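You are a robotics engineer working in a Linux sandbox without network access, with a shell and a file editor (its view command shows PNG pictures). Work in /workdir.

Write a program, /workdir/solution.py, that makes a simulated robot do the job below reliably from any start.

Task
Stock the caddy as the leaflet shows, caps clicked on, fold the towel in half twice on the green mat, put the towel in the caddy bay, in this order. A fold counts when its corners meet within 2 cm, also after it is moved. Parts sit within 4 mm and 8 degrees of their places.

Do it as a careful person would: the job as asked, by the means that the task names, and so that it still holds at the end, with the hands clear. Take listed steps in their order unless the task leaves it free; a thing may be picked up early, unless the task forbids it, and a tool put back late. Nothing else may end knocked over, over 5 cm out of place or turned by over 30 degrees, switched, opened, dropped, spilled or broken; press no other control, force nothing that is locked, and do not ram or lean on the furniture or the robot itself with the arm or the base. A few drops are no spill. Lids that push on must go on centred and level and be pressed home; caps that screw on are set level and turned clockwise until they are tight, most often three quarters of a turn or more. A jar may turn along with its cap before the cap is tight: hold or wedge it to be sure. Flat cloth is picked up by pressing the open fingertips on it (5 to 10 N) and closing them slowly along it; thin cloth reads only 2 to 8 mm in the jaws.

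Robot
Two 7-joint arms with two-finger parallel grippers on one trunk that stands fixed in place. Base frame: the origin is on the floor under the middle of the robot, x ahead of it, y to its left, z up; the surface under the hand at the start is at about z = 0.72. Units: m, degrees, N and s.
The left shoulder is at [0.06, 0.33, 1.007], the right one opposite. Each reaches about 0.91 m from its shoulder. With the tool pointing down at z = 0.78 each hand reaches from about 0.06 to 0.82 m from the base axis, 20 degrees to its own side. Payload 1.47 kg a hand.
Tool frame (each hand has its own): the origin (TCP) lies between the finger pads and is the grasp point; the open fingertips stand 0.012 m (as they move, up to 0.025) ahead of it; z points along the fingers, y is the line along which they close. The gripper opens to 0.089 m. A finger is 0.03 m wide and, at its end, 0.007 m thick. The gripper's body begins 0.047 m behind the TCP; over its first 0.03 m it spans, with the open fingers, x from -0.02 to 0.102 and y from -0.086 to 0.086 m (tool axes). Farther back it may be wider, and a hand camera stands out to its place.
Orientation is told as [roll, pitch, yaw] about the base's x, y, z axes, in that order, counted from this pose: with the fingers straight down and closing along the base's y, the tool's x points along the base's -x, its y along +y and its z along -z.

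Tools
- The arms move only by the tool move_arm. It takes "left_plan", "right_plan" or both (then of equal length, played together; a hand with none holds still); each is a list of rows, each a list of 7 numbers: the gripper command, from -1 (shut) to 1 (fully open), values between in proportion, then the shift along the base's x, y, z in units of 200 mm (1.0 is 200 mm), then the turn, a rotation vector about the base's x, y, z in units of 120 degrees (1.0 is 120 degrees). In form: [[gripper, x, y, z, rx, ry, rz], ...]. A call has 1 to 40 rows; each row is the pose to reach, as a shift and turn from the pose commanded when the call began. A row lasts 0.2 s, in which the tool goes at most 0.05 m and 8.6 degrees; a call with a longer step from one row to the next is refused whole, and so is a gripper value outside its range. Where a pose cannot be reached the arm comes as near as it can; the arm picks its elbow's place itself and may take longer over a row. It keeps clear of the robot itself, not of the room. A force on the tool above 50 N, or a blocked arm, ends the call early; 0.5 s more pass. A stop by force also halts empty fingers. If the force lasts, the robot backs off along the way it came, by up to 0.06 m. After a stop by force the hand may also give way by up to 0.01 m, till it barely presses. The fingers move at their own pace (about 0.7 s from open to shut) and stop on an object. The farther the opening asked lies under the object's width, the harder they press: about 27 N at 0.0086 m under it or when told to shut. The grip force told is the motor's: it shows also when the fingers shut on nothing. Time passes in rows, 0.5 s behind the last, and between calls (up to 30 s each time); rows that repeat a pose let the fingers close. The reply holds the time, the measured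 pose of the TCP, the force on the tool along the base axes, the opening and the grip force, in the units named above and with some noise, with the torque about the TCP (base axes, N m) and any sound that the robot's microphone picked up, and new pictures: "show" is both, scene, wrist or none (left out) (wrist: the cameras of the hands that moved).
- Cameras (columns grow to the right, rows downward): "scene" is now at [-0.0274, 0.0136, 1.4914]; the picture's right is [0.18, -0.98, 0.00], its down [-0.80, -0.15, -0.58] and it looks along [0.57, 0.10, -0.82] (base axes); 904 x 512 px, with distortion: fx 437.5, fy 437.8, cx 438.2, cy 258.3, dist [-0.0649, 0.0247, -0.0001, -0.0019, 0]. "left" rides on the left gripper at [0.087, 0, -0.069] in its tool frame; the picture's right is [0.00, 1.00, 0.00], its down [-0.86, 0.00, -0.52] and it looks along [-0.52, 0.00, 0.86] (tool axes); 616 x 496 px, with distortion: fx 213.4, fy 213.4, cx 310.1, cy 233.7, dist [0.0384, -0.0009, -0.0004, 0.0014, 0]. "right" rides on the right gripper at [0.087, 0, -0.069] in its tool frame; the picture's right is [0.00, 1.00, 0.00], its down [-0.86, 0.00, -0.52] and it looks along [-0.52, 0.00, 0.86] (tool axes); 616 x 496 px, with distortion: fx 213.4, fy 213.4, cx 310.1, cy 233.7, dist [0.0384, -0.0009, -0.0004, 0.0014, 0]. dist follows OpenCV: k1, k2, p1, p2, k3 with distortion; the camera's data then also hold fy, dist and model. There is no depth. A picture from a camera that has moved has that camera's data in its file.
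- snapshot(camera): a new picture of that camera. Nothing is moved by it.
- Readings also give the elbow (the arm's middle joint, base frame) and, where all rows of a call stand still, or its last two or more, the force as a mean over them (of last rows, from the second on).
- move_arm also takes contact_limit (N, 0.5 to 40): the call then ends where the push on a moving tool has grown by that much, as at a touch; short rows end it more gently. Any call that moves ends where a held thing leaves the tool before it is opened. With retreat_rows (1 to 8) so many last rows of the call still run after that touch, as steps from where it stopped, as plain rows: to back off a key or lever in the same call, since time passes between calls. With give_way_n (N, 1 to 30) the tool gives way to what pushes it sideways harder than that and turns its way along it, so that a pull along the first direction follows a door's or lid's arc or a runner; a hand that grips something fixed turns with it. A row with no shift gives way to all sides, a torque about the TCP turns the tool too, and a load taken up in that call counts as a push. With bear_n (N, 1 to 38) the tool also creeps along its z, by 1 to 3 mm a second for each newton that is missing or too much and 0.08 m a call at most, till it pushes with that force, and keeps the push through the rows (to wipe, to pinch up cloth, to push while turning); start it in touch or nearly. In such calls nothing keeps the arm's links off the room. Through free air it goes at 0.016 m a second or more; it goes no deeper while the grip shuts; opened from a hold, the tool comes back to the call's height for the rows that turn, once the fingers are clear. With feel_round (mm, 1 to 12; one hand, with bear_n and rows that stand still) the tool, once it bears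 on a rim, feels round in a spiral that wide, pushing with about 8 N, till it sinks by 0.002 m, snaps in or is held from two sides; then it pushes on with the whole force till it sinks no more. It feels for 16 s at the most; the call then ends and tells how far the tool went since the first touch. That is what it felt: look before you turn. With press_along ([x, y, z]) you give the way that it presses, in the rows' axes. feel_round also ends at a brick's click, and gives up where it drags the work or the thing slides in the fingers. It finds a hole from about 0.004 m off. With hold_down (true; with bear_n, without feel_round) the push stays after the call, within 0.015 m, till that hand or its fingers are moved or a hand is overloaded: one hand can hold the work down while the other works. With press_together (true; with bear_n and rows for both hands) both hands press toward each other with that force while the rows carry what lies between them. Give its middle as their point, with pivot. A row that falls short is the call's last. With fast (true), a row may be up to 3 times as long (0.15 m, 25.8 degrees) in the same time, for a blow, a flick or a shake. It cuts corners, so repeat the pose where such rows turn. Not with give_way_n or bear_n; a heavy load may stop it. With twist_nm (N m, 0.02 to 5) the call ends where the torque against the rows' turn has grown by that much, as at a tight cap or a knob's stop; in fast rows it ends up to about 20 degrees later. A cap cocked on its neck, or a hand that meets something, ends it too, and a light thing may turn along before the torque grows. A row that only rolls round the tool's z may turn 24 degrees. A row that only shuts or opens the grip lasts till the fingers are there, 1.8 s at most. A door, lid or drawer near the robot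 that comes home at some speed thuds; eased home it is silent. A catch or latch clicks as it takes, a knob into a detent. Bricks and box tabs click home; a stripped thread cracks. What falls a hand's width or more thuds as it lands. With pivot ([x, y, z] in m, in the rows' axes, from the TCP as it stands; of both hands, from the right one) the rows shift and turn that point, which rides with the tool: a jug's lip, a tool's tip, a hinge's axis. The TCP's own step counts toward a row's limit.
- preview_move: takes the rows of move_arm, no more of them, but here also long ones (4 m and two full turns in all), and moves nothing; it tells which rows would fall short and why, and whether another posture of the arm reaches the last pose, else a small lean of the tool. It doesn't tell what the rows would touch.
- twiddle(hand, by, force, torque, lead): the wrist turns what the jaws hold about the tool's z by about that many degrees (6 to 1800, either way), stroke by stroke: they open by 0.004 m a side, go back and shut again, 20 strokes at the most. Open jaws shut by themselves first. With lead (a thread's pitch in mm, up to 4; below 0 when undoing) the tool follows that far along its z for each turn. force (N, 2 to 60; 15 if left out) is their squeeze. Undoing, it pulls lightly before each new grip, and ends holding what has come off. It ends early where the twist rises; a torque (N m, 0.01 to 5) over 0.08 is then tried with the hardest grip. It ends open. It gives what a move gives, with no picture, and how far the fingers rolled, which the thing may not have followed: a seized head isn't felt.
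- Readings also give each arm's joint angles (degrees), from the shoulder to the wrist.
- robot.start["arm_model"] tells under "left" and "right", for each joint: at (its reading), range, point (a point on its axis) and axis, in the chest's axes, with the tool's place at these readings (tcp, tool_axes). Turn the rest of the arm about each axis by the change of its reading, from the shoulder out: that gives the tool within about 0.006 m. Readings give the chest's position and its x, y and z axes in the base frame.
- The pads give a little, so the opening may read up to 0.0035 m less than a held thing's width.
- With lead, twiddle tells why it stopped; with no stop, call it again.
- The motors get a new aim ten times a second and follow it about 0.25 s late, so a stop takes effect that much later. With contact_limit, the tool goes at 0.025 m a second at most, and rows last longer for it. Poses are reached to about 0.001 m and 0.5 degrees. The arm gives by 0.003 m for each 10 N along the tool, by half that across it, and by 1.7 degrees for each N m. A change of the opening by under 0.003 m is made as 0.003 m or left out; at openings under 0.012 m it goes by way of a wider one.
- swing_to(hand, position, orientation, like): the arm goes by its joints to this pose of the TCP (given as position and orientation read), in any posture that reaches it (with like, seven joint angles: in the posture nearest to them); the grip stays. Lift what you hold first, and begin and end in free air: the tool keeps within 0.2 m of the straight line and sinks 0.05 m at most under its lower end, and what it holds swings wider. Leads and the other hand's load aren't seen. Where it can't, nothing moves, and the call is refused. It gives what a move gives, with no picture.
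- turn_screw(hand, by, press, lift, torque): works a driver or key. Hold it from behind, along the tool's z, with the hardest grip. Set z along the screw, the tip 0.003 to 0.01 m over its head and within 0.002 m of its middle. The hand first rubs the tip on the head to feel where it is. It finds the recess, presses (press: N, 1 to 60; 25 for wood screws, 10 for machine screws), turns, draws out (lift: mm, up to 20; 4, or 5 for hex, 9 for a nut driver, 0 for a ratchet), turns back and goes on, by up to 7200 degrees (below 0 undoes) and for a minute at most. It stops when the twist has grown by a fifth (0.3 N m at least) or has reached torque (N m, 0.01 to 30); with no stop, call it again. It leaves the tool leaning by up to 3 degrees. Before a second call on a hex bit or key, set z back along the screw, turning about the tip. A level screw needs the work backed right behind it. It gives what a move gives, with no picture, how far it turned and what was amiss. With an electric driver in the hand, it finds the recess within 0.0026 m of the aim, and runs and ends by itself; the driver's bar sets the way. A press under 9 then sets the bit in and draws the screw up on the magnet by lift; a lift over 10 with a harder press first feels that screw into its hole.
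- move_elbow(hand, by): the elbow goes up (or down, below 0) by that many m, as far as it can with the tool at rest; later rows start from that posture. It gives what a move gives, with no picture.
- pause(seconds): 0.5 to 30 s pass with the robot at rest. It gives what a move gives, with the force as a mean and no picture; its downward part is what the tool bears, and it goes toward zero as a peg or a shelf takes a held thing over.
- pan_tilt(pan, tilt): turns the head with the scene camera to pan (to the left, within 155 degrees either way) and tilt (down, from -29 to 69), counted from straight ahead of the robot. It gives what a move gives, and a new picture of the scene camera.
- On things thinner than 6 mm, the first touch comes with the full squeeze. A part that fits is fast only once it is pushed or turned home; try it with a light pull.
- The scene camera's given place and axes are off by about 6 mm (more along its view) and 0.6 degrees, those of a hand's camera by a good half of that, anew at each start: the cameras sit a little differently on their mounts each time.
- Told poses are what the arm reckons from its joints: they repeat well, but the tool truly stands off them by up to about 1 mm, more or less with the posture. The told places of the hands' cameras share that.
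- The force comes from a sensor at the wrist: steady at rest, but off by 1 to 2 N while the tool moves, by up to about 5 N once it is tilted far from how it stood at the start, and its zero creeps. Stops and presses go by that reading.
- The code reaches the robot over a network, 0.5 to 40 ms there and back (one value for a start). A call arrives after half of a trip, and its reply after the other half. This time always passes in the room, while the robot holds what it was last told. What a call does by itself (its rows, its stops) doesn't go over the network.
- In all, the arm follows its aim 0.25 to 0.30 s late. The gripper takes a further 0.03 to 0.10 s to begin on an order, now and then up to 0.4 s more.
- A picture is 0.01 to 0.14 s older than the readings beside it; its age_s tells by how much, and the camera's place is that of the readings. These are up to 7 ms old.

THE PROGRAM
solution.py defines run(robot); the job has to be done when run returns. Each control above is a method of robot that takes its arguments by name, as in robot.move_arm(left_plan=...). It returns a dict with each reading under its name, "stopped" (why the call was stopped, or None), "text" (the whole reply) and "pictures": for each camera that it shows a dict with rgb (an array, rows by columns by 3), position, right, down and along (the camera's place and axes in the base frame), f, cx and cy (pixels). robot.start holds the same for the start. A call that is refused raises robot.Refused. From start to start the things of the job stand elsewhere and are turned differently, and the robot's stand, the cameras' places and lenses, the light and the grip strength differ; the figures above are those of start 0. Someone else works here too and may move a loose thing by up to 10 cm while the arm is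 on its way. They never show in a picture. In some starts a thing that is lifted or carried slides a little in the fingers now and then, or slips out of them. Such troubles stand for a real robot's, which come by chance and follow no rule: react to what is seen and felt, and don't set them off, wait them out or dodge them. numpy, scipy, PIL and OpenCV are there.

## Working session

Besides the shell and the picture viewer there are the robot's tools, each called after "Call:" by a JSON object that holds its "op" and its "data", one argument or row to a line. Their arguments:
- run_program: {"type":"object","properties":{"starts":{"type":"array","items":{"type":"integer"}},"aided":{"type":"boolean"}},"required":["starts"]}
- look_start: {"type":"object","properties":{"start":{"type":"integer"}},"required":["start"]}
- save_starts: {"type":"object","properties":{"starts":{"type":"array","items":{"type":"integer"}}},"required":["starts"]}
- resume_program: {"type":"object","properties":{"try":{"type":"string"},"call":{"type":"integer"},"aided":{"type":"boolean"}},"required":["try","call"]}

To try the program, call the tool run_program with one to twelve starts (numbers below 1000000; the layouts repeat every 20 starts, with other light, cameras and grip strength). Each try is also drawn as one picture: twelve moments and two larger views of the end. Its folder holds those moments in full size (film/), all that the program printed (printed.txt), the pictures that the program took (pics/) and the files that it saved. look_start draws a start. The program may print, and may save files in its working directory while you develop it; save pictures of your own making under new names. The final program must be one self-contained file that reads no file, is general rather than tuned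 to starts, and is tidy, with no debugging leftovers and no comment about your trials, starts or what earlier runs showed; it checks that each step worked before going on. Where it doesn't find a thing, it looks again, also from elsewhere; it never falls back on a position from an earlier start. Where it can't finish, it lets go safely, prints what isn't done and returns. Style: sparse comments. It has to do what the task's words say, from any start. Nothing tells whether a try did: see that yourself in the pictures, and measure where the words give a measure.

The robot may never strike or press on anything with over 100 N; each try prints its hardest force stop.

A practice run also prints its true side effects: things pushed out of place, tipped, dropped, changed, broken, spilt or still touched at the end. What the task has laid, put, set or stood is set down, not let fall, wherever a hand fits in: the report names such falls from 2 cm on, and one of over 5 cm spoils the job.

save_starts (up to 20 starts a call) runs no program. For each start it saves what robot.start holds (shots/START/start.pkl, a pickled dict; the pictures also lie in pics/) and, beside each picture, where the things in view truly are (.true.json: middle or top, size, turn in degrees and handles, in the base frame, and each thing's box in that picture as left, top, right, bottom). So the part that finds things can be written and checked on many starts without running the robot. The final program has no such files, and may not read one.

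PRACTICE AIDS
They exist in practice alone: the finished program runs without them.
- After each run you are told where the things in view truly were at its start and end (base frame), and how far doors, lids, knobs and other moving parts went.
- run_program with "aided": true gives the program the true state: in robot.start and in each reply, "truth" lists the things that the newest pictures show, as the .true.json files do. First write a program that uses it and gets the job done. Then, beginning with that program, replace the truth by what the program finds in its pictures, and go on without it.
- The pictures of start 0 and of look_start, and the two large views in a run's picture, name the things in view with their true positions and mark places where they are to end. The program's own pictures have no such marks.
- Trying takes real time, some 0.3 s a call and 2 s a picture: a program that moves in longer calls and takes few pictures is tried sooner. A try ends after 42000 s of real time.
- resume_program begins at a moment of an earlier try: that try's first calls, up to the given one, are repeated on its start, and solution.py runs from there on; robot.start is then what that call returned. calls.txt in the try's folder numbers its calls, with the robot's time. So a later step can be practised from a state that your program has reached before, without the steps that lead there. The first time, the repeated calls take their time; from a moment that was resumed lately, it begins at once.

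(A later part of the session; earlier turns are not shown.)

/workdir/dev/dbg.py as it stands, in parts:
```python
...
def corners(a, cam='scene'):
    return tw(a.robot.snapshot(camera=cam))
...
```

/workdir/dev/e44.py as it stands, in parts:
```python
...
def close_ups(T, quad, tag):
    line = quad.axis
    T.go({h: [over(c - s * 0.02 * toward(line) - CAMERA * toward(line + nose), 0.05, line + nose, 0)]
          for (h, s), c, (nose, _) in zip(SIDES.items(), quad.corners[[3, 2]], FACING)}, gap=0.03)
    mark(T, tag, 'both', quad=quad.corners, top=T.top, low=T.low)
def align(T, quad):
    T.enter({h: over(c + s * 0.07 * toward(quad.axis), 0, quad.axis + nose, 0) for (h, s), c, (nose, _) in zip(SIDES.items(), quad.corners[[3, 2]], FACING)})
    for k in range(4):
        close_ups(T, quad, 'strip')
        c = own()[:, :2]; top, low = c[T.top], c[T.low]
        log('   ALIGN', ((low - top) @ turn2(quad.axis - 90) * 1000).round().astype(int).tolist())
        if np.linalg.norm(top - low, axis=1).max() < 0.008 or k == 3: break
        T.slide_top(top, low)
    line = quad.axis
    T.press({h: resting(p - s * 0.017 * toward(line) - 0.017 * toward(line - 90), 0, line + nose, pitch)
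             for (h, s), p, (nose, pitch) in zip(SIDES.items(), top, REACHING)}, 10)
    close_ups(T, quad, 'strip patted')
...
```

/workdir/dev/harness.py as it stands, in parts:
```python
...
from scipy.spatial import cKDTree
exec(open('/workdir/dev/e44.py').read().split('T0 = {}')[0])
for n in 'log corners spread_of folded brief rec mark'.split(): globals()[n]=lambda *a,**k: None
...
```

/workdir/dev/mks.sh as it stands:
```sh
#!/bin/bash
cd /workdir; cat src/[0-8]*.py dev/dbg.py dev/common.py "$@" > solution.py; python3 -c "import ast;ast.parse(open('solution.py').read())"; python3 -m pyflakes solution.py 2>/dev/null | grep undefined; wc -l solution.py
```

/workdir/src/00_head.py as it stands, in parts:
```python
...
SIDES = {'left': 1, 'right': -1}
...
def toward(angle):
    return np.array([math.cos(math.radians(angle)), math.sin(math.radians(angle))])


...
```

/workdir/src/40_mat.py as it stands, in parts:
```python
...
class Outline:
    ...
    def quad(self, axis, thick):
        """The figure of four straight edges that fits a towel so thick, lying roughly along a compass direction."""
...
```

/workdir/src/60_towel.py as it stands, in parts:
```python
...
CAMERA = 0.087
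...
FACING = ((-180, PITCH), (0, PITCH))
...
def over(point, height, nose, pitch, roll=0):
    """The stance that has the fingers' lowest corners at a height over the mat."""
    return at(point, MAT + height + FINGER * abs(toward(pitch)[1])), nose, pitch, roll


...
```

```bash
cd /workdir && python3 - <<'E'
p='dev/e44.py'; s=open(p).read()
s=s.replace("""over(c - s * 0.02 * toward(line) - CAMERA * toward(line + nose), 0.05, line + nose, 0)]
          for (h, s), c, (nose, _) in zip(SIDES.items(), quad.corners[[3, 2]], FACING)}""","""over(c - s * 0.015 * toward(line) - CAMERA * toward(line - 90), 0.05, line - 90, 0)]
          for (h, s), c in zip(SIDES.items(), quad.corners[[3, 2]])}""")
s=s.replace("over(c + s * 0.07 * toward(quad.axis), 0, quad.axis + nose, 0) for (h, s), c, (nose, _) in zip(SIDES.items(), quad.corners[[3, 2]], FACING)})","over(c + s * 0.02 * toward(quad.axis) - 0.1 * toward(quad.axis - 90), 0, quad.axis - 90, 0) for (h, s), c in zip(SIDES.items(), quad.corners[[3, 2]])})")
open(p,'w').write(s)
E
cd dev && python3 harness.py "STEPS='align,twice,carry'" 0 2 6 10 17 1; cd ..; dev/mks.sh dev/e44.py; python3 dev/mock4.py 2; python3 dev/mock2.py 3 | tail -3
```

```text
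 0 twice   t 40 hand   85 arm  158 part  198 caddy   21 j7 133 j4  40 ik   0 j6  40 tiltl   5 tiltr  49 caddy@r[-5,-15,1]
 0 align   t 50 hand  130 arm  270 part  176 caddy   74 j7  43 j4  31 ik   0 j6  40 tiltl  10 tiltr  38
 0 carry   t 87 hand   35 arm   82 part   22 caddy   14 j7  92 j4  42 ik   0 j6  40 tiltl  26 tiltr  49 part@r[9,-37,5] caddy@l[6,-26,1]
 2 twice   t 40 hand   85 arm  196 part  231 caddy   34 j7 162 j4  77 ik   0 j6  40 tiltl   5 tiltr  45
 2 align   t 51 hand  128 arm  263 part  251 caddy   95 j7  58 j4  56 ik   0 j6  40 tiltl  10 tiltr  35
 2 carry   t 87 hand   33 arm  104 part   22 caddy   14 j7 110 j4  57 ik   0 j6  40 tiltl  26 tiltr  47 part@r[10,-40,5] caddy@l[6,-29,1]
 6 twice   t 40 hand   69 arm  211 part  214 caddy   18 j7 122 j4  58 ik   0 j6  71 tiltl   5 tiltr  45 caddy@r[-5,-15,1]
 6 align   t 51 hand  128 arm  263 part  243 caddy   82 j7  68 j4  57 ik   0 j6  40 tiltl  10 tiltr  35
 6 carry   t 87 hand   33 arm  129 part   22 caddy   12 j7 119 j4  46 ik   0 j6  45 tiltl  43 tiltr  47 part@r[8,-38,5] caddy@l[4,-28,1]
10 twice   t 40 hand   85 arm  178 part  214 caddy   35 j7 125 j4  42 ik   0 j6  58 tiltl   5 tiltr  46
10 align   t 50 hand  131 arm  276 part  212 caddy   74 j7  43 j4  29 ik  28 j6  40 tiltl  10 tiltr  50 ik@r[6, -8, 3]
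10 carry   t 87 hand   35 arm   85 part   24 caddy   14 j7  99 j4  42 ik   0 j6  42 tiltl  37 tiltr  48 part@r[12,-38,7] caddy@l[7,-28,1]
17 twice   t 40 hand   85 arm  231 part  217 caddy   29 j7 145 j4  73 ik   0 j6  86 tiltl   5 tiltr  45 caddy@r[-5,-15,1]
17 align   t 51 hand  128 arm  263 part  251 caddy   86 j7  96 j4  76 ik   0 j6  40 tiltl  10 tiltr  35
17 carry   t 87 hand   34 arm  152 part   22 caddy   14 j7 139 j4  52 ik   0 j6  40 tiltl  36 tiltr  47 part@r[10,-39,5] caddy@l[6,-28,1]
 1 twice   t 40 hand   85 arm  184 part  241 caddy   46 j7 141 j4  50 ik   0 j6  40 tiltl   5 tiltr  45
 1 align   t 51 hand  130 arm  269 part  231 caddy  112 j7  43 j4  37 ik   6 j6  40 tiltl  10 tiltr  39 ik@r[7, -6, 4]
 1 carry   t 87 hand   35 arm   87 part   22 caddy   14 j7 102 j4  52 ik   0 j6  46 tiltl  31 tiltr  47 part@r[9,-42,5] caddy@l[6,-32,1]
2168 solution.py
320.3999999999997
STEP 6 folds 0
   !! 74.09999999999998 [''] [[31, -6, -3, 121, 0, 65, -151], [80, -31, -48, 124, -23, 79, -139]]
   !! 97.19999999999999 [''] [[31, -6, -3, 121, 0, 65, -151], [80, -31, -48, 124, -23, 79, -139]]
STEP 130.60000000000002 folds 0
   !! 153.00000000000003 [''] [[31, -6, -3, 121, 0, 65, -151], [80, -31, -48, 124, -23, 79, -139]]
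STEP 166.00000000000003 folds 1
STEP 230.5999999999999 folds 1.5
STEP 270.39999999999986 folds 2

Looking again: the fingers caught no cloth.
Looking again: the fingers caught no cloth.
Looking again: the fingers caught no cloth.
```

Call:
{"op": "run_program", "data": {
  "starts": [260,261,262,263,264,265,266,267,268,273,271,277],
  "aided": true
}}

```text
start 260: the program ran to its end; ended at 800 s after 480 calls; force stops 0; side effects: none; picture: runs/044_start260/film.png
truly, at the start (base frame, m): cleaning caddy middle [0.64, -0.042, 0.738], turned -91.0 degrees; air duster can middle [0.457, 0.109, 0.8], turned -141.0 degrees; wipes pot middle [0.469, -0.127, 0.761], turned 5.0 degrees; blue spray bottle middle [0.367, 0.034, 0.772], turned 158.0 degrees; green spray bottle middle [0.481, 0.011, 0.772], turned -17.0 degrees; swab tube middle [0.387, 0.1, 0.759], turned 162.0 degrees; keyboard brush middle [0.346, -0.156, 0.76], turned -71.0 degrees; label remover bottle middle [0.323, 0.108, 0.757], turned -101.0 degrees; blue spray cap middle [0.344, -0.104, 0.733], turned 50.0 degrees; green spray cap middle [0.372, -0.278, 0.733], turned -128.0 degrees; red spray cap middle [0.436, -0.066, 0.733], turned -24.0 degrees; teal pot lid middle [0.408, -0.209, 0.728], turned 98.0 degrees; towel middle [0.52, 0.37, 0.741], its own corners [[0.562, 0.407, 0.723], [0.575, 0.302, 0.741], [0.547, 0.266, 0.723], [0.405, 0.326, 0.723]], 25% lying open; green mat top [0.56, 0.35, 0.722], turned -90.0 degrees; caddy bay top [0.64, 0.028, 0.725], turned -91.0 degrees
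truly, at the end (base frame, m): cleaning caddy middle [0.64, -0.042, 0.738], turned -90.0 degrees; air duster can middle [0.712, -0.111, 0.805], turned -141.0 degrees; wipes pot middle [0.71, -0.182, 0.766], turned 5.0 degrees; blue spray bottle middle [0.639, -0.111, 0.777], turned 158.0 degrees; green spray bottle middle [0.64, -0.181, 0.777], turned -17.0 degrees; swab tube middle [0.57, -0.097, 0.764], turned 162.0 degrees; keyboard brush middle [0.57, -0.144, 0.765], turned -71.0 degrees; label remover bottle middle [0.569, -0.191, 0.762], turned -102.0 degrees; blue spray cap middle [0.639, -0.111, 0.821], turned 4.0 degrees; green spray cap middle [0.64, -0.181, 0.821], turned -112.0 degrees; red spray cap middle [0.712, -0.111, 0.878], turned -21.0 degrees; teal pot lid middle [0.71, -0.182, 0.804], turned 98.0 degrees; towel middle [0.473, 0.416, 0.726], its own corners [[0.514, 0.515, 0.737], [0.513, 0.521, 0.725], [0.509, 0.517, 0.724], [0.517, 0.51, 0.739]], 26% lying open; green mat top [0.56, 0.35, 0.722], turned -90.0 degrees; caddy bay top [0.64, 0.028, 0.725], turned -90.0 degrees
Looking again: a hand did not get there.
Looking again: a hand did not get there.
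Looking again: a hand did not get there.
Looking again: a hand did not get there.
Looking again: a hand did not get there.
Looking again: a hand did not get there.
Looking again: a hand did not get there.
Looking again: a hand did not get there.
Looking again: a hand did not get there.
Looking again: a hand did not get there.
Looking again: a hand did not get there.
Looking again: a hand did not get there.
Looking again: a hand did not get there.

start 261: the program ran to its end; ended at 689 s after 399 calls; force stops 0; side effects: none; picture: runs/044_start261/film.png
truly, at the start (base frame, m): cleaning caddy middle [0.688, -0.146, 0.738], turned -92.0 degrees; air duster can middle [0.489, 0.053, 0.8], turned -48.0 degrees; wipes pot middle [0.478, -0.197, 0.761], turned 5.0 degrees; blue spray bottle middle [0.466, -0.106, 0.772], turned 170.0 degrees; green spray bottle middle [0.515, -0.035, 0.772], turned 105.0 degrees; swab tube middle [0.454, -0.033, 0.759], turned -104.0 degrees; keyboard brush middle [0.376, -0.101, 0.76], turned -109.0 degrees; label remover bottle middle [0.381, 0.051, 0.757], turned -56.0 degrees; blue spray cap middle [0.405, -0.231, 0.733], turned 77.0 degrees; green spray cap middle [0.384, -0.161, 0.733], turned -41.0 degrees; red spray cap middle [0.402, -0.306, 0.733], turned -13.0 degrees; teal pot lid middle [0.52, -0.3, 0.728], turned -87.0 degrees; towel middle [0.614, 0.317, 0.738], its own corners [[0.626, 0.364, 0.723], [0.71, 0.255, 0.723], [0.718, 0.245, 0.723], [0.47, 0.278, 0.723]], 31% lying open; green mat top [0.61, 0.3, 0.722], turned -90.0 degrees; caddy bay top [0.69, -0.076, 0.725], turned -92.0 degrees
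truly, at the end (base frame, m): cleaning caddy middle [0.688, -0.146, 0.738], turned -92.0 degrees; air duster can middle [0.757, -0.217, 0.805], turned -48.0 degrees; wipes pot middle [0.755, -0.289, 0.766], turned 6.0 degrees; blue spray bottle middle [0.686, -0.215, 0.777], turned 170.0 degrees; green spray bottle middle [0.684, -0.285, 0.777], turned 105.0 degrees; swab tube middle [0.615, -0.201, 0.764], turned -104.0 degrees; keyboard brush middle [0.615, -0.248, 0.765], turned -108.0 degrees; label remover bottle middle [0.613, -0.294, 0.762], turned -56.0 degrees; blue spray cap middle [0.686, -0.215, 0.821], turned 78.0 degrees; green spray cap middle [0.684, -0.285, 0.821], turned -41.0 degrees; red spray cap middle [0.757, -0.217, 0.878], turned -42.0 degrees; teal pot lid middle [0.755, -0.289, 0.804], turned -71.0 degrees; towel middle [0.714, -0.072, 0.736], its own corners [[0.652, -0.005, 0.726], [0.654, 0.005, 0.726], [0.741, 0.013, 0.756], [0.642, 0.004, 0.734]], 26% lying open; green mat top [0.61, 0.3, 0.722], turned -90.0 degrees; caddy bay top [0.69, -0.076, 0.725], turned -92.0 degrees

start 262: the program ran to its end; ended at 909 s after 524 calls; force stops 1, the hardest at 70 N; side effects: none; picture: runs/044_start262/film.png
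truly, at the start (base frame, m): cleaning caddy middle [0.645, -0.17, 0.738], turned -88.0 degrees; air duster can middle [0.42, 0.004, 0.8], turned -12.0 degrees; wipes pot middle [0.436, -0.22, 0.761], turned 5.0 degrees; blue spray bottle middle [0.393, -0.152, 0.772], turned -2.0 degrees; green spray bottle middle [0.479, -0.127, 0.772], turned -2.0 degrees; swab tube middle [0.351, -0.301, 0.759], turned 92.0 degrees; keyboard brush middle [0.384, -0.356, 0.76], turned -135.0 degrees; label remover bottle middle [0.39, -0.065, 0.757], turned 38.0 degrees; blue spray cap middle [0.34, -0.101, 0.733], turned 177.0 degrees; green spray cap middle [0.37, -0.242, 0.733], turned -146.0 degrees; red spray cap middle [0.327, -0.353, 0.733], turned -12.0 degrees; teal pot lid middle [0.472, -0.326, 0.728], turned -70.0 degrees; towel middle [0.505, 0.295, 0.74], its own corners [[0.535, 0.346, 0.723], [0.598, 0.261, 0.76], [0.581, 0.204, 0.723], [0.371, 0.29, 0.723]], 30% lying open; green mat top [0.56, 0.25, 0.722], turned -90.0 degrees; caddy bay top [0.643, -0.1, 0.725], turned -88.0 degrees
truly, at the end (base frame, m): cleaning caddy middle [0.645, -0.17, 0.738], turned -88.0 degrees; air duster can middle [0.719, -0.237, 0.805], turned -13.0 degrees; wipes pot middle [0.721, -0.307, 0.766], turned 5.0 degrees; blue spray bottle middle [0.647, -0.239, 0.777], turned -1.0 degrees; green spray bottle middle [0.65, -0.309, 0.777], turned -3.0 degrees; swab tube middle [0.351, -0.301, 0.759], turned 92.0 degrees; keyboard brush middle [0.578, -0.276, 0.765], turned -135.0 degrees; label remover bottle middle [0.58, -0.321, 0.762], turned 38.0 degrees; blue spray cap middle [0.647, -0.239, 0.821], turned 178.0 degrees; green spray cap middle [0.65, -0.309, 0.821],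 turned -147.0 degrees; red spray cap middle [0.719, -0.237, 0.878], turned 63.0 degrees; teal pot lid middle [0.721, -0.307, 0.804], turned -70.0 degrees; towel middle [0.671, -0.124, 0.739], its own corners [[0.591, -0.031, 0.726], [0.671, -0.063, 0.737], [0.701, -0.049, 0.73], [0.691, -0.038, 0.726]], 21% lying open; green mat top [0.56, 0.25, 0.722], turned -90.0 degrees; caddy bay top [0.643, -0.1, 0.725], turned -88.0 degrees
Looking again: the swab tube is not where it was.
Looking again: the swab tube is not where it was.
Looking again: the swab tube is not where it was.
Looking again: the swab tube is not where it was.
Looking again: the swab tube is not where it was.
Looking again: the swab tube is not where it was.
Looking again: the swab tube is not where it was.
Looking again: the swab tube is not where it was.
Looking again: the swab tube is not where it was.
Looking again: the swab tube is not where it was.
Looking again: the swab tube is not where it was.
Looking again: the swab tube is not where it was.
Looking again: the swab tube is not where it was.
Looking again: the swab tube is not where it was.
Looking again: the swab tube is not where it was.
Looking again: the swab tube is not where it was.
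FAILED the swab tube could not be put in its place
Looking again: a hand did not get there.
Looking again: the towel is not where it was.

start 263: the program ran to its end; ended at 713 s after 408 calls; force stops 0; side effects: none; picture: runs/044_start263/film.png
truly, at the start (base frame, m): cleaning caddy middle [0.641, -0.196, 0.738], turned -93.0 degrees; air duster can middle [0.468, -0.001, 0.8], turned 73.0 degrees; wipes pot middle [0.439, -0.258, 0.761], turned 18.0 degrees; blue spray bottle middle [0.473, -0.161, 0.772], turned -34.0 degrees; green spray bottle middle [0.407, -0.075, 0.772], turned 11.0 degrees; swab tube middle [0.347, -0.109, 0.759], turned -91.0 degrees; keyboard brush middle [0.395, -0.354, 0.76], turned -154.0 degrees; label remover bottle middle [0.465, -0.101, 0.757], turned 14.0 degrees; blue spray cap middle [0.333, -0.241, 0.733], turned 173.0 degrees; green spray cap middle [0.455, -0.341, 0.733], turned 17.0 degrees; red spray cap middle [0.407, -0.164, 0.733], turned -59.0 degrees; teal pot lid middle [0.332, -0.345, 0.728], turned -174.0 degrees; towel middle [0.565, 0.224, 0.74], its own corners [[0.59, 0.273, 0.723], [0.652, 0.199, 0.754], [0.633, 0.128, 0.723], [0.428, 0.217, 0.723]], 29% lying open; green mat top [0.56, 0.25, 0.722], turned -90.0 degrees; caddy bay top [0.645, -0.126, 0.725], turned -93.0 degrees
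truly, at the end (base frame, m): cleaning caddy middle [0.641, -0.196, 0.738], turned -93.0 degrees; air duster can middle [0.709, -0.27, 0.805], turned 72.0 degrees; wipes pot middle [0.704, -0.338, 0.766], turned 19.0 degrees; blue spray bottle middle [0.638, -0.265, 0.777], turned -35.0 degrees; green spray bottle middle [0.634, -0.335, 0.777], turned 11.0 degrees; swab tube middle [0.568, -0.249, 0.764], turned -90.0 degrees; keyboard brush middle [0.566, -0.295, 0.765], turned -154.0 degrees; label remover bottle middle [0.562, -0.341, 0.762], turned 14.0 degrees; blue spray cap middle [0.638, -0.265, 0.821], turned 175.0 degrees; green spray cap middle [0.634, -0.335, 0.821], turned 18.0 degrees; red spray cap middle [0.709, -0.27, 0.878], turned -58.0 degrees; teal pot lid middle [0.704, -0.338, 0.804], turned 155.0 degrees; towel middle [0.67, -0.123, 0.735], its own corners [[0.608, -0.033, 0.732], [0.605, -0.05, 0.726], [0.609, -0.045, 0.727], [0.601, -0.042, 0.73]], 23% lying open; green mat top [0.56, 0.25, 0.722], turned -90.0 degrees; caddy bay top [0.645, -0.126, 0.725], turned -93.0 degrees

start 264: the program ran to its end; ended at 701 s after 414 calls; force stops 0; side effects: none; picture: runs/044_start264/film.png
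truly, at the start (base frame, m): cleaning caddy middle [0.712, -0.107, 0.738], turned -90.0 degrees; air duster can middle [0.504, 0.025, 0.8], turned -10.0 degrees; wipes pot middle [0.51, -0.196, 0.761], turned 1.0 degrees; blue spray bottle middle [0.426, -0.161, 0.772], turned 122.0 degrees; green spray bottle middle [0.491, -0.116, 0.772], turned -172.0 degrees; swab tube middle [0.429, 0.027, 0.759], turned 146.0 degrees; keyboard brush middle [0.558, -0.055, 0.76], turned -102.0 degrees; label remover bottle middle [0.433, -0.075, 0.757], turned -59.0 degrees; blue spray cap middle [0.378, 0.045, 0.733], turned -86.0 degrees; green spray cap middle [0.376, -0.075, 0.733], turned 171.0 degrees; red spray cap middle [0.404, -0.221, 0.733], turned 87.0 degrees; teal pot lid middle [0.417, -0.298, 0.728], turned -109.0 degrees; towel middle [0.621, 0.333, 0.74], its own corners [[0.655, 0.371, 0.723], [0.702, 0.286, 0.728], [0.678, 0.247, 0.726], [0.483, 0.344, 0.723]], 30% lying open; green mat top [0.61, 0.3, 0.722], turned -90.0 degrees; caddy bay top [0.712, -0.037, 0.725], turned -90.0 degrees
truly, at the end (base frame, m): cleaning caddy middle [0.712, -0.107, 0.738], turned -90.0 degrees; air duster can middle [0.785, -0.175, 0.805], turned -11.0 degrees; wipes pot middle [0.786, -0.246, 0.766], turned 1.0 degrees; blue spray bottle middle [0.714, -0.176, 0.777], turned 120.0 degrees; green spray bottle middle [0.714, -0.246, 0.777], turned -172.0 degrees; swab tube middle [0.642, -0.164, 0.764], turned 146.0 degrees; keyboard brush middle [0.642, -0.211, 0.765], turned -102.0 degrees; label remover bottle middle [0.643, -0.256, 0.762], turned -59.0 degrees; blue spray cap middle [0.714, -0.176, 0.821], turned -87.0 degrees; green spray cap middle [0.714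, -0.246, 0.821], turned 172.0 degrees; red spray cap middle [0.785, -0.175, 0.878], turned 58.0 degrees; teal pot lid middle [0.786, -0.246, 0.804], turned -109.0 degrees; towel middle [0.737, -0.063, 0.737], its own corners [[0.668, 0.037, 0.728], [0.745, -0.095, 0.726], [0.661, -0.087, 0.727], [0.686, -0.005, 0.727]], 23% lying open; green mat top [0.61, 0.3, 0.722], turned -90.0 degrees; caddy bay top [0.712, -0.037, 0.725], turned -90.0 degrees
Looking again: the towel is not where it was.

start 265: the program ran to its end; ended at 821 s after 484 calls; force stops 0; side effects: none; picture: runs/044_start265/film.png
truly, at the start (base frame, m): cleaning caddy middle [0.7, -0.185, 0.738], turned -89.0 degrees; air duster can middle [0.458, -0.03, 0.8], turned -7.0 degrees; wipes pot middle [0.449, -0.215, 0.761], turned -173.0 degrees; blue spray bottle middle [0.54, -0.165, 0.772], turned -4.0 degrees; green spray bottle middle [0.473, -0.101, 0.772], turned 92.0 degrees; swab tube middle [0.428, -0.155, 0.759], turned -88.0 degrees; keyboard brush middle [0.49, -0.297, 0.76], turned 47.0 degrees; label remover bottle middle [0.39, -0.03, 0.757], turned 13.0 degrees; blue spray cap middle [0.523, -0.03, 0.733], turned -146.0 degrees; green spray cap middle [0.517, -0.238, 0.733], turned 106.0 degrees; red spray cap middle [0.408, -0.314, 0.733], turned -41.0 degrees; teal pot lid middle [0.49, -0.371, 0.728], turned 178.0 degrees; towel middle [0.615, 0.231, 0.74], its own corners [[0.645, 0.286, 0.723], [0.687, 0.172, 0.748], [0.696, 0.148, 0.723], [0.453, 0.239, 0.723]], 32% lying open; green mat top [0.61, 0.25, 0.722], turned -90.0 degrees; caddy bay top [0.699, -0.115, 0.725], turned -89.0 degrees
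truly, at the end (base frame, m): cleaning caddy middle [0.7, -0.184, 0.738], turned -89.0 degrees; air duster can middle [0.774, -0.252, 0.805], turned -6.0 degrees; wipes pot middle [0.773, -0.322, 0.766], turned -173.0 degrees; blue spray bottle middle [0.702, -0.253, 0.777], turned -3.0 degrees; green spray bottle middle [0.703, -0.323, 0.777], turned 94.0 degrees; swab tube middle [0.63, -0.242, 0.764], turned -88.0 degrees; keyboard brush middle [0.631, -0.288, 0.765], turned 47.0 degrees; label remover bottle middle [0.632, -0.334, 0.762], turned 13.0 degrees; blue spray cap middle [0.702, -0.253, 0.821], turned -148.0 degrees; green spray cap middle [0.703, -0.323, 0.821], turned 76.0 degrees; red spray cap middle [0.774, -0.252, 0.878], turned -72.0 degrees; teal pot lid middle [0.773, -0.322, 0.804], turned 179.0 degrees; towel middle [0.726, -0.114, 0.731], its own corners [[0.661, -0.036, 0.728], [0.652, -0.035, 0.726], [0.655, -0.029, 0.734], [0.659, -0.037, 0.726]], 24% lying open; green mat top [0.61, 0.25, 0.722], turned -90.0 degrees; caddy bay top [0.699, -0.115, 0.725], turned -89.0 degrees

start 266: the program ran to its end; ended at 706 s after 408 calls; force stops 1, the hardest at 50 N; side effects: none; picture: runs/044_start266/film.png
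truly, at the start (base frame, m): cleaning caddy middle [0.735, -0.253, 0.738], turned -86.0 degrees; air duster can middle [0.465, -0.09, 0.8], turned 73.0 degrees; wipes pot middle [0.559, -0.374, 0.761], turned -7.0 degrees; blue spray bottle middle [0.554, -0.262, 0.772], turned -156.0 degrees; green spray bottle middle [0.55, -0.121, 0.772], turned -168.0 degrees; swab tube middle [0.481, -0.354, 0.759], turned -14.0 degrees; keyboard brush middle [0.423, -0.185, 0.76], turned -38.0 degrees; label remover bottle middle [0.487, -0.176, 0.757], turned -178.0 degrees; blue spray cap middle [0.555, -0.185, 0.733], turned 131.0 degrees; green spray cap middle [0.489, -0.267, 0.733], turned -48.0 degrees; red spray cap middle [0.447, -0.414, 0.733], turned -52.0 degrees; teal pot lid middle [0.557, -0.458, 0.728], turned -10.0 degrees; towel middle [0.629, 0.098, 0.74], its own corners [[0.65, 0.141, 0.723], [0.716, 0.068, 0.752], [0.704, 0.002, 0.723], [0.507, 0.107, 0.723]], 29% lying open; green mat top [0.66, 0.15, 0.722], turned -90.0 degrees; caddy bay top [0.73, -0.183, 0.725], turned -86.0 degrees
truly, at the end (base frame, m): cleaning caddy middle [0.735, -0.253, 0.738], turned -86.0 degrees; air duster can middle [0.813, -0.317, 0.805], turned 73.0 degrees; wipes pot middle [0.818, -0.387, 0.766], turned -6.0 degrees; blue spray bottle middle [0.741, -0.322, 0.777], turned -156.0 degrees; green spray bottle middle [0.746, -0.392, 0.777], turned -168.0 degrees; swab tube middle [0.67, -0.315, 0.764], turned -14.0 degrees; keyboard brush middle [0.672, -0.361, 0.765], turned -38.0 degrees; label remover bottle middle [0.676, -0.407, 0.762], turned -178.0 degrees; blue spray cap middle [0.741, -0.322, 0.821], turned 130.0 degrees; green spray cap middle [0.746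, -0.392, 0.821], turned -47.0 degrees; red spray cap middle [0.813, -0.317, 0.878], turned -53.0 degrees; teal pot lid middle [0.818, -0.387, 0.804], turned -10.0 degrees; towel middle [0.751, -0.203, 0.737], its own corners [[0.676, -0.111, 0.728], [0.768, -0.231, 0.726], [0.764, -0.234, 0.726], [0.693, -0.12, 0.726]], 24% lying open; green mat top [0.66, 0.15, 0.722], turned -90.0 degrees; caddy bay top [0.73, -0.184, 0.725], turned -86.0 degrees
Looking again: the blue cap is not where it was.
Looking again: the towel is not where it was.

start 267: the program ran to its end; ended at 650 s after 374 calls; force stops 0; side effects: none; picture: runs/044_start267/film.png
truly, at the start (base frame, m): cleaning caddy middle [0.694, -0.186, 0.738], turned -93.0 degrees; air duster can middle [0.514, -0.044, 0.8], turned -14.0 degrees; wipes pot middle [0.498, -0.289, 0.761], turned -5.0 degrees; blue spray bottle middle [0.427, -0.218, 0.772], turned 80.0 degrees; green spray bottle middle [0.452, -0.132, 0.772], turned 78.0 degrees; swab tube middle [0.519, -0.204, 0.759], turned 115.0 degrees; keyboard brush middle [0.381, -0.153, 0.76], turned -125.0 degrees; label remover bottle middle [0.42, 0.007, 0.757], turned 17.0 degrees; blue spray cap middle [0.43, -0.053, 0.733], turned -65.0 degrees; green spray cap middle [0.379, -0.075, 0.733], turned 72.0 degrees; red spray cap middle [0.4, -0.333, 0.733], turned -71.0 degrees; teal pot lid middle [0.501, -0.373, 0.728], turned 121.0 degrees; towel middle [0.593, 0.273, 0.74], its own corners [[0.629, 0.301, 0.723], [0.66, 0.211, 0.732], [0.618, 0.169, 0.723], [0.485, 0.355, 0.723]], 29% lying open; green mat top [0.61, 0.25, 0.722], turned -90.0 degrees; caddy bay top [0.698, -0.116, 0.725], turned -93.0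 degrees
truly, at the end (base frame, m): cleaning caddy middle [0.694, -0.186, 0.738], turned -93.0 degrees; air duster can middle [0.763, -0.257, 0.805], turned -15.0 degrees; wipes pot middle [0.76, -0.328, 0.766], turned -4.0 degrees; blue spray bottle middle [0.691, -0.256, 0.777], turned 76.0 degrees; green spray bottle middle [0.688, -0.325, 0.777], turned 78.0 degrees; swab tube middle [0.621, -0.24, 0.764], turned 115.0 degrees; keyboard brush middle [0.618, -0.286, 0.765], turned -124.0 degrees; label remover bottle middle [0.618, -0.332, 0.762], turned 17.0 degrees; blue spray cap middle [0.691, -0.256, 0.821], turned -82.0 degrees; green spray cap middle [0.688, -0.325, 0.821], turned 72.0 degrees; red spray cap middle [0.763, -0.257, 0.878], turned -100.0 degrees; teal pot lid middle [0.76, -0.328, 0.804], turned 121.0 degrees; towel middle [0.562, 0.246, 0.726], its own corners [[0.355, 0.206, 0.722], [0.441, 0.381, 0.732], [0.698, 0.194, 0.725], [0.675, 0.067, 0.725]], 74% lying open; green mat top [0.61, 0.25, 0.722], turned -90.0 degrees; caddy bay top [0.698, -0.116, 0.725], turned -93.0 degrees

start 268: the program ran to its end; ended at 687 s after 398 calls; force stops 0; side effects: none; picture: runs/044_start268/film.png
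truly, at the start (base frame, m): cleaning caddy middle [0.638, -0.165, 0.738], turned -88.0 degrees; air duster can middle [0.377, 0.002, 0.8], turned 124.0 degrees; wipes pot middle [0.443, -0.32, 0.761], turned -26.0 degrees; blue spray bottle middle [0.433, -0.203, 0.772], turned 13.0 degrees; green spray bottle middle [0.388, -0.142, 0.772], turned -102.0 degrees; swab tube middle [0.328, -0.196, 0.759], turned 0.0 degrees; keyboard brush middle [0.343, -0.383, 0.76], turned -32.0 degrees; label remover bottle middle [0.464, -0.116, 0.757], turned -108.0 degrees; blue spray cap middle [0.468, -0.065, 0.733], turned -107.0 degrees; green spray cap middle [0.326, -0.141, 0.733], turned -110.0 degrees; red spray cap middle [0.469, 0.011, 0.733], turned -165.0 degrees; teal pot lid middle [0.35, -0.312, 0.728], turned -27.0 degrees; towel middle [0.502, 0.231, 0.74], its own corners [[0.535, 0.274, 0.723], [0.56, 0.139, 0.723], [0.549, 0.127, 0.723], [0.354, 0.28, 0.723]], 31% lying open; green mat top [0.56, 0.25, 0.722], turned -90.0 degrees; caddy bay top [0.635, -0.095, 0.725], turned -88.0 degrees
truly, at the end (base frame, m): cleaning caddy middle [0.638, -0.165, 0.738], turned -88.0 degrees; air duster can middle [0.713, -0.23, 0.805], turned 125.0 degrees; wipes pot middle [0.715, -0.3, 0.766], turned -26.0 degrees; blue spray bottle middle [0.641, -0.233, 0.777], turned 13.0 degrees; green spray bottle middle [0.644, -0.303, 0.777], turned -102.0 degrees; swab tube middle [0.57, -0.224, 0.764], turned 1.0 degrees; keyboard brush middle [0.572, -0.27, 0.765], turned -29.0 degrees; label remover bottle middle [0.574, -0.316, 0.762], turned -108.0 degrees; blue spray cap middle [0.641, -0.233, 0.821], turned -151.0 degrees; green spray cap middle [0.644, -0.303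, 0.821], turned -154.0 degrees; red spray cap middle [0.713, -0.23, 0.878], turned -167.0 degrees; teal pot lid middle [0.715, -0.3, 0.804], turned -27.0 degrees; towel middle [0.666, -0.109, 0.736], its own corners [[0.585, -0.02, 0.731], [0.585, -0.075, 0.726], [0.69, -0.08, 0.74], [0.583, -0.017, 0.726]], 25% lying open; green mat top [0.56, 0.25, 0.722], turned -90.0 degrees; caddy bay top [0.635, -0.095, 0.725], turned -88.0 degrees

start 273: the program ran to its end; ended at 694 s after 419 calls; force stops 0; side effects: none; picture: runs/044_start273/film.png
truly, at the start (base frame, m): cleaning caddy middle [0.634, -0.146, 0.738], turned -94.0 degrees; air duster can middle [0.444, -0.011, 0.8], turned 3.0 degrees; wipes pot middle [0.362, -0.263, 0.761], turned 24.0 degrees; blue spray bottle middle [0.445, -0.165, 0.772], turned -106.0 degrees; green spray bottle middle [0.421, -0.078, 0.772], turned 6.0 degrees; swab tube middle [0.353, -0.198, 0.759], turned -89.0 degrees; keyboard brush middle [0.333, -0.377, 0.76], turned -17.0 degrees; label remover bottle middle [0.372, -0.145, 0.757], turned -133.0 degrees; blue spray cap middle [0.329, -0.051, 0.733], turned 127.0 degrees; green spray cap middle [0.431, -0.305, 0.733], turned 142.0 degrees; red spray cap middle [0.623, -0.375, 0.733], turned 69.0 degrees; teal pot lid middle [0.442, -0.37, 0.728], turned -8.0 degrees; towel middle [0.499, 0.234, 0.74], its own corners [[0.534, 0.28, 0.723], [0.575, 0.186, 0.735], [0.515, 0.141, 0.723], [0.366, 0.26, 0.723]], 30% lying open; green mat top [0.56, 0.25, 0.722], turned -90.0 degrees; caddy bay top [0.639, -0.076, 0.725], turned -94.0 degrees
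truly, at the end (base frame, m): cleaning caddy middle [0.634, -0.146, 0.738], turned -94.0 degrees; air duster can middle [0.699, -0.22, 0.805], turned 9.0 degrees; wipes pot middle [0.694, -0.29, 0.766], turned -6.0 degrees; blue spray bottle middle [0.629, -0.215, 0.777], turned -106.0 degrees; green spray bottle middle [0.624, -0.285, 0.777], turned 7.0 degrees; swab tube middle [0.56, -0.198, 0.764], turned -89.0 degrees; keyboard brush middle [0.555, -0.244, 0.765], turned -16.0 degrees; label remover bottle middle [0.554, -0.289, 0.762], turned -148.0 degrees; blue spray cap middle [0.629, -0.215, 0.821], turned 128.0 degrees; green spray cap middle [0.624, -0.285, 0.821], turned 141.0 degrees; red spray cap middle [0.699, -0.22, 0.878], turned 69.0 degrees; teal pot lid middle [0.694, -0.29, 0.804], turned -8.0 degrees; towel middle [0.653, -0.081, 0.733], its own corners [[0.601, 0.015, 0.736], [0.614, -0.013, 0.726], [0.592, 0.004, 0.726], [0.591, 0.011, 0.727]], 24% lying open; green mat top [0.56, 0.25, 0.722], turned -90.0 degrees; caddy bay top [0.639, -0.076, 0.725], turned -94.0 degrees
Looking again: the can slipped out.

start 271: the program ran to its end; ended at 704 s after 412 calls; force stops 1, the hardest at 71 N; side effects: none; picture: runs/044_start271/film.png
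truly, at the start (base frame, m): cleaning caddy middle [0.648, -0.208, 0.738], turned -92.0 degrees; air duster can middle [0.444, -0.073, 0.8], turned 5.0 degrees; wipes pot middle [0.465, -0.314, 0.761], turned 143.0 degrees; blue spray bottle middle [0.389, -0.174, 0.772], turned 22.0 degrees; green spray bottle middle [0.466, -0.202, 0.772], turned -15.0 degrees; swab tube middle [0.411, -0.233, 0.759], turned -4.0 degrees; keyboard brush middle [0.387, -0.323, 0.76], turned -53.0 degrees; label remover bottle middle [0.459, -0.138, 0.757], turned -73.0 degrees; blue spray cap middle [0.348, -0.09, 0.733], turned 55.0 degrees; green spray cap middle [0.335, -0.405, 0.733], turned -4.0 degrees; red spray cap middle [0.347, -0.239, 0.733], turned 142.0 degrees; teal pot lid middle [0.43, -0.395, 0.728], turned 97.0 degrees; towel middle [0.527, 0.119, 0.74], its own corners [[0.548, 0.159, 0.723], [0.592, 0.056, 0.742], [0.606, 0.028, 0.729], [0.427, 0.14, 0.723]], 27% lying open; green mat top [0.56, 0.2, 0.722], turned -90.0 degrees; caddy bay top [0.65, -0.138, 0.725], turned -92.0 degrees
truly, at the end (base frame, m): cleaning caddy middle [0.648, -0.208, 0.738], turned -92.0 degrees; air duster can middle [0.718, -0.279, 0.805], turned 5.0 degrees; wipes pot middle [0.715, -0.349, 0.766], turned 143.0 degrees; blue spray bottle middle [0.646, -0.277, 0.777], turned 22.0 degrees; green spray bottle middle [0.643, -0.347, 0.777], turned -15.0 degrees; swab tube middle [0.575, -0.262, 0.764], turned -4.0 degrees; keyboard brush middle [0.574, -0.309, 0.765], turned -53.0 degrees; label remover bottle middle [0.573, -0.355, 0.762], turned -73.0 degrees; blue spray cap middle [0.646, -0.277, 0.821], turned 59.0 degrees; green spray cap middle [0.643, -0.347, 0.821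], turned -3.0 degrees; red spray cap middle [0.718, -0.279, 0.878], turned 65.0 degrees; teal pot lid middle [0.715, -0.349, 0.804], turned 85.0 degrees; towel middle [0.663, -0.139, 0.733], its own corners [[0.61, -0.049, 0.735], [0.613, -0.049, 0.726], [0.616, -0.045, 0.727], [0.604, -0.052, 0.738]], 24% lying open; green mat top [0.56, 0.2, 0.722], turned -90.0 degrees; caddy bay top [0.65, -0.138, 0.725], turned -92.0 degrees
Looking again: a hand did not get there.

start 277: the program ran to its end; ended at 642 s after 371 calls; force stops 1, the hardest at 99 N; side effects: none; picture: runs/044_start277/film.png
truly, at the start (base frame, m): cleaning caddy middle [0.645, -0.308, 0.738], turned -89.0 degrees; air duster can middle [0.463, -0.149, 0.8], turned -7.0 degrees; wipes pot middle [0.468, -0.441, 0.761], turned -11.0 degrees; blue spray bottle middle [0.362, -0.391, 0.772], turned -86.0 degrees; green spray bottle middle [0.481, -0.323, 0.772], turned 175.0 degrees; swab tube middle [0.335, -0.276, 0.759], turned -61.0 degrees; keyboard brush middle [0.399, -0.442, 0.76], turned 94.0 degrees; label remover bottle middle [0.469, -0.215, 0.757], turned 117.0 degrees; blue spray cap middle [0.431, -0.516, 0.733], turned 69.0 degrees; green spray cap middle [0.359, -0.176, 0.733], turned -107.0 degrees; red spray cap middle [0.407, -0.326, 0.733], turned -163.0 degrees; teal pot lid middle [0.335, -0.48, 0.728], turned -79.0 degrees; towel middle [0.571, 0.037, 0.741], its own corners [[0.601, 0.079, 0.723], [0.619, -0.04, 0.736], [0.638, -0.054, 0.723], [0.43, 0.056, 0.723]], 30% lying open; green mat top [0.56, 0.1, 0.722], turned -90.0 degrees; caddy bay top [0.644, -0.238, 0.725], turned -89.0 degrees
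truly, at the end (base frame, m): cleaning caddy middle [0.645, -0.308, 0.738], turned -89.0 degrees; air duster can middle [0.719, -0.375, 0.805], turned -5.0 degrees; wipes pot middle [0.72, -0.446, 0.766], turned -11.0 degrees; blue spray bottle middle [0.647, -0.376, 0.777], turned -41.0 degrees; green spray bottle middle [0.649, -0.447, 0.777], turned 175.0 degrees; swab tube middle [0.577, -0.366, 0.764], turned -46.0 degrees; keyboard brush middle [0.578, -0.413, 0.765], turned 93.0 degrees; label remover bottle middle [0.58, -0.458, 0.762], turned 116.0 degrees; blue spray cap middle [0.647, -0.376, 0.821], turned 69.0 degrees; green spray cap middle [0.649, -0.447, 0.821], turned -109.0 degrees; red spray cap middle [0.719, -0.375, 0.878], turned 167.0 degrees; teal pot lid middle [0.72, -0.446, 0.804], turned -79.0 degrees; towel middle [0.677, -0.211, 0.739], its own corners [[0.592, -0.153, 0.728], [0.706, -0.085, 0.731], [0.609, -0.154, 0.726], [0.608, -0.147, 0.727]], 27% lying open; green mat top [0.56, 0.1, 0.722], turned -90.0 degrees; caddy bay top [0.644, -0.238, 0.725], turned -89.0 degrees
```

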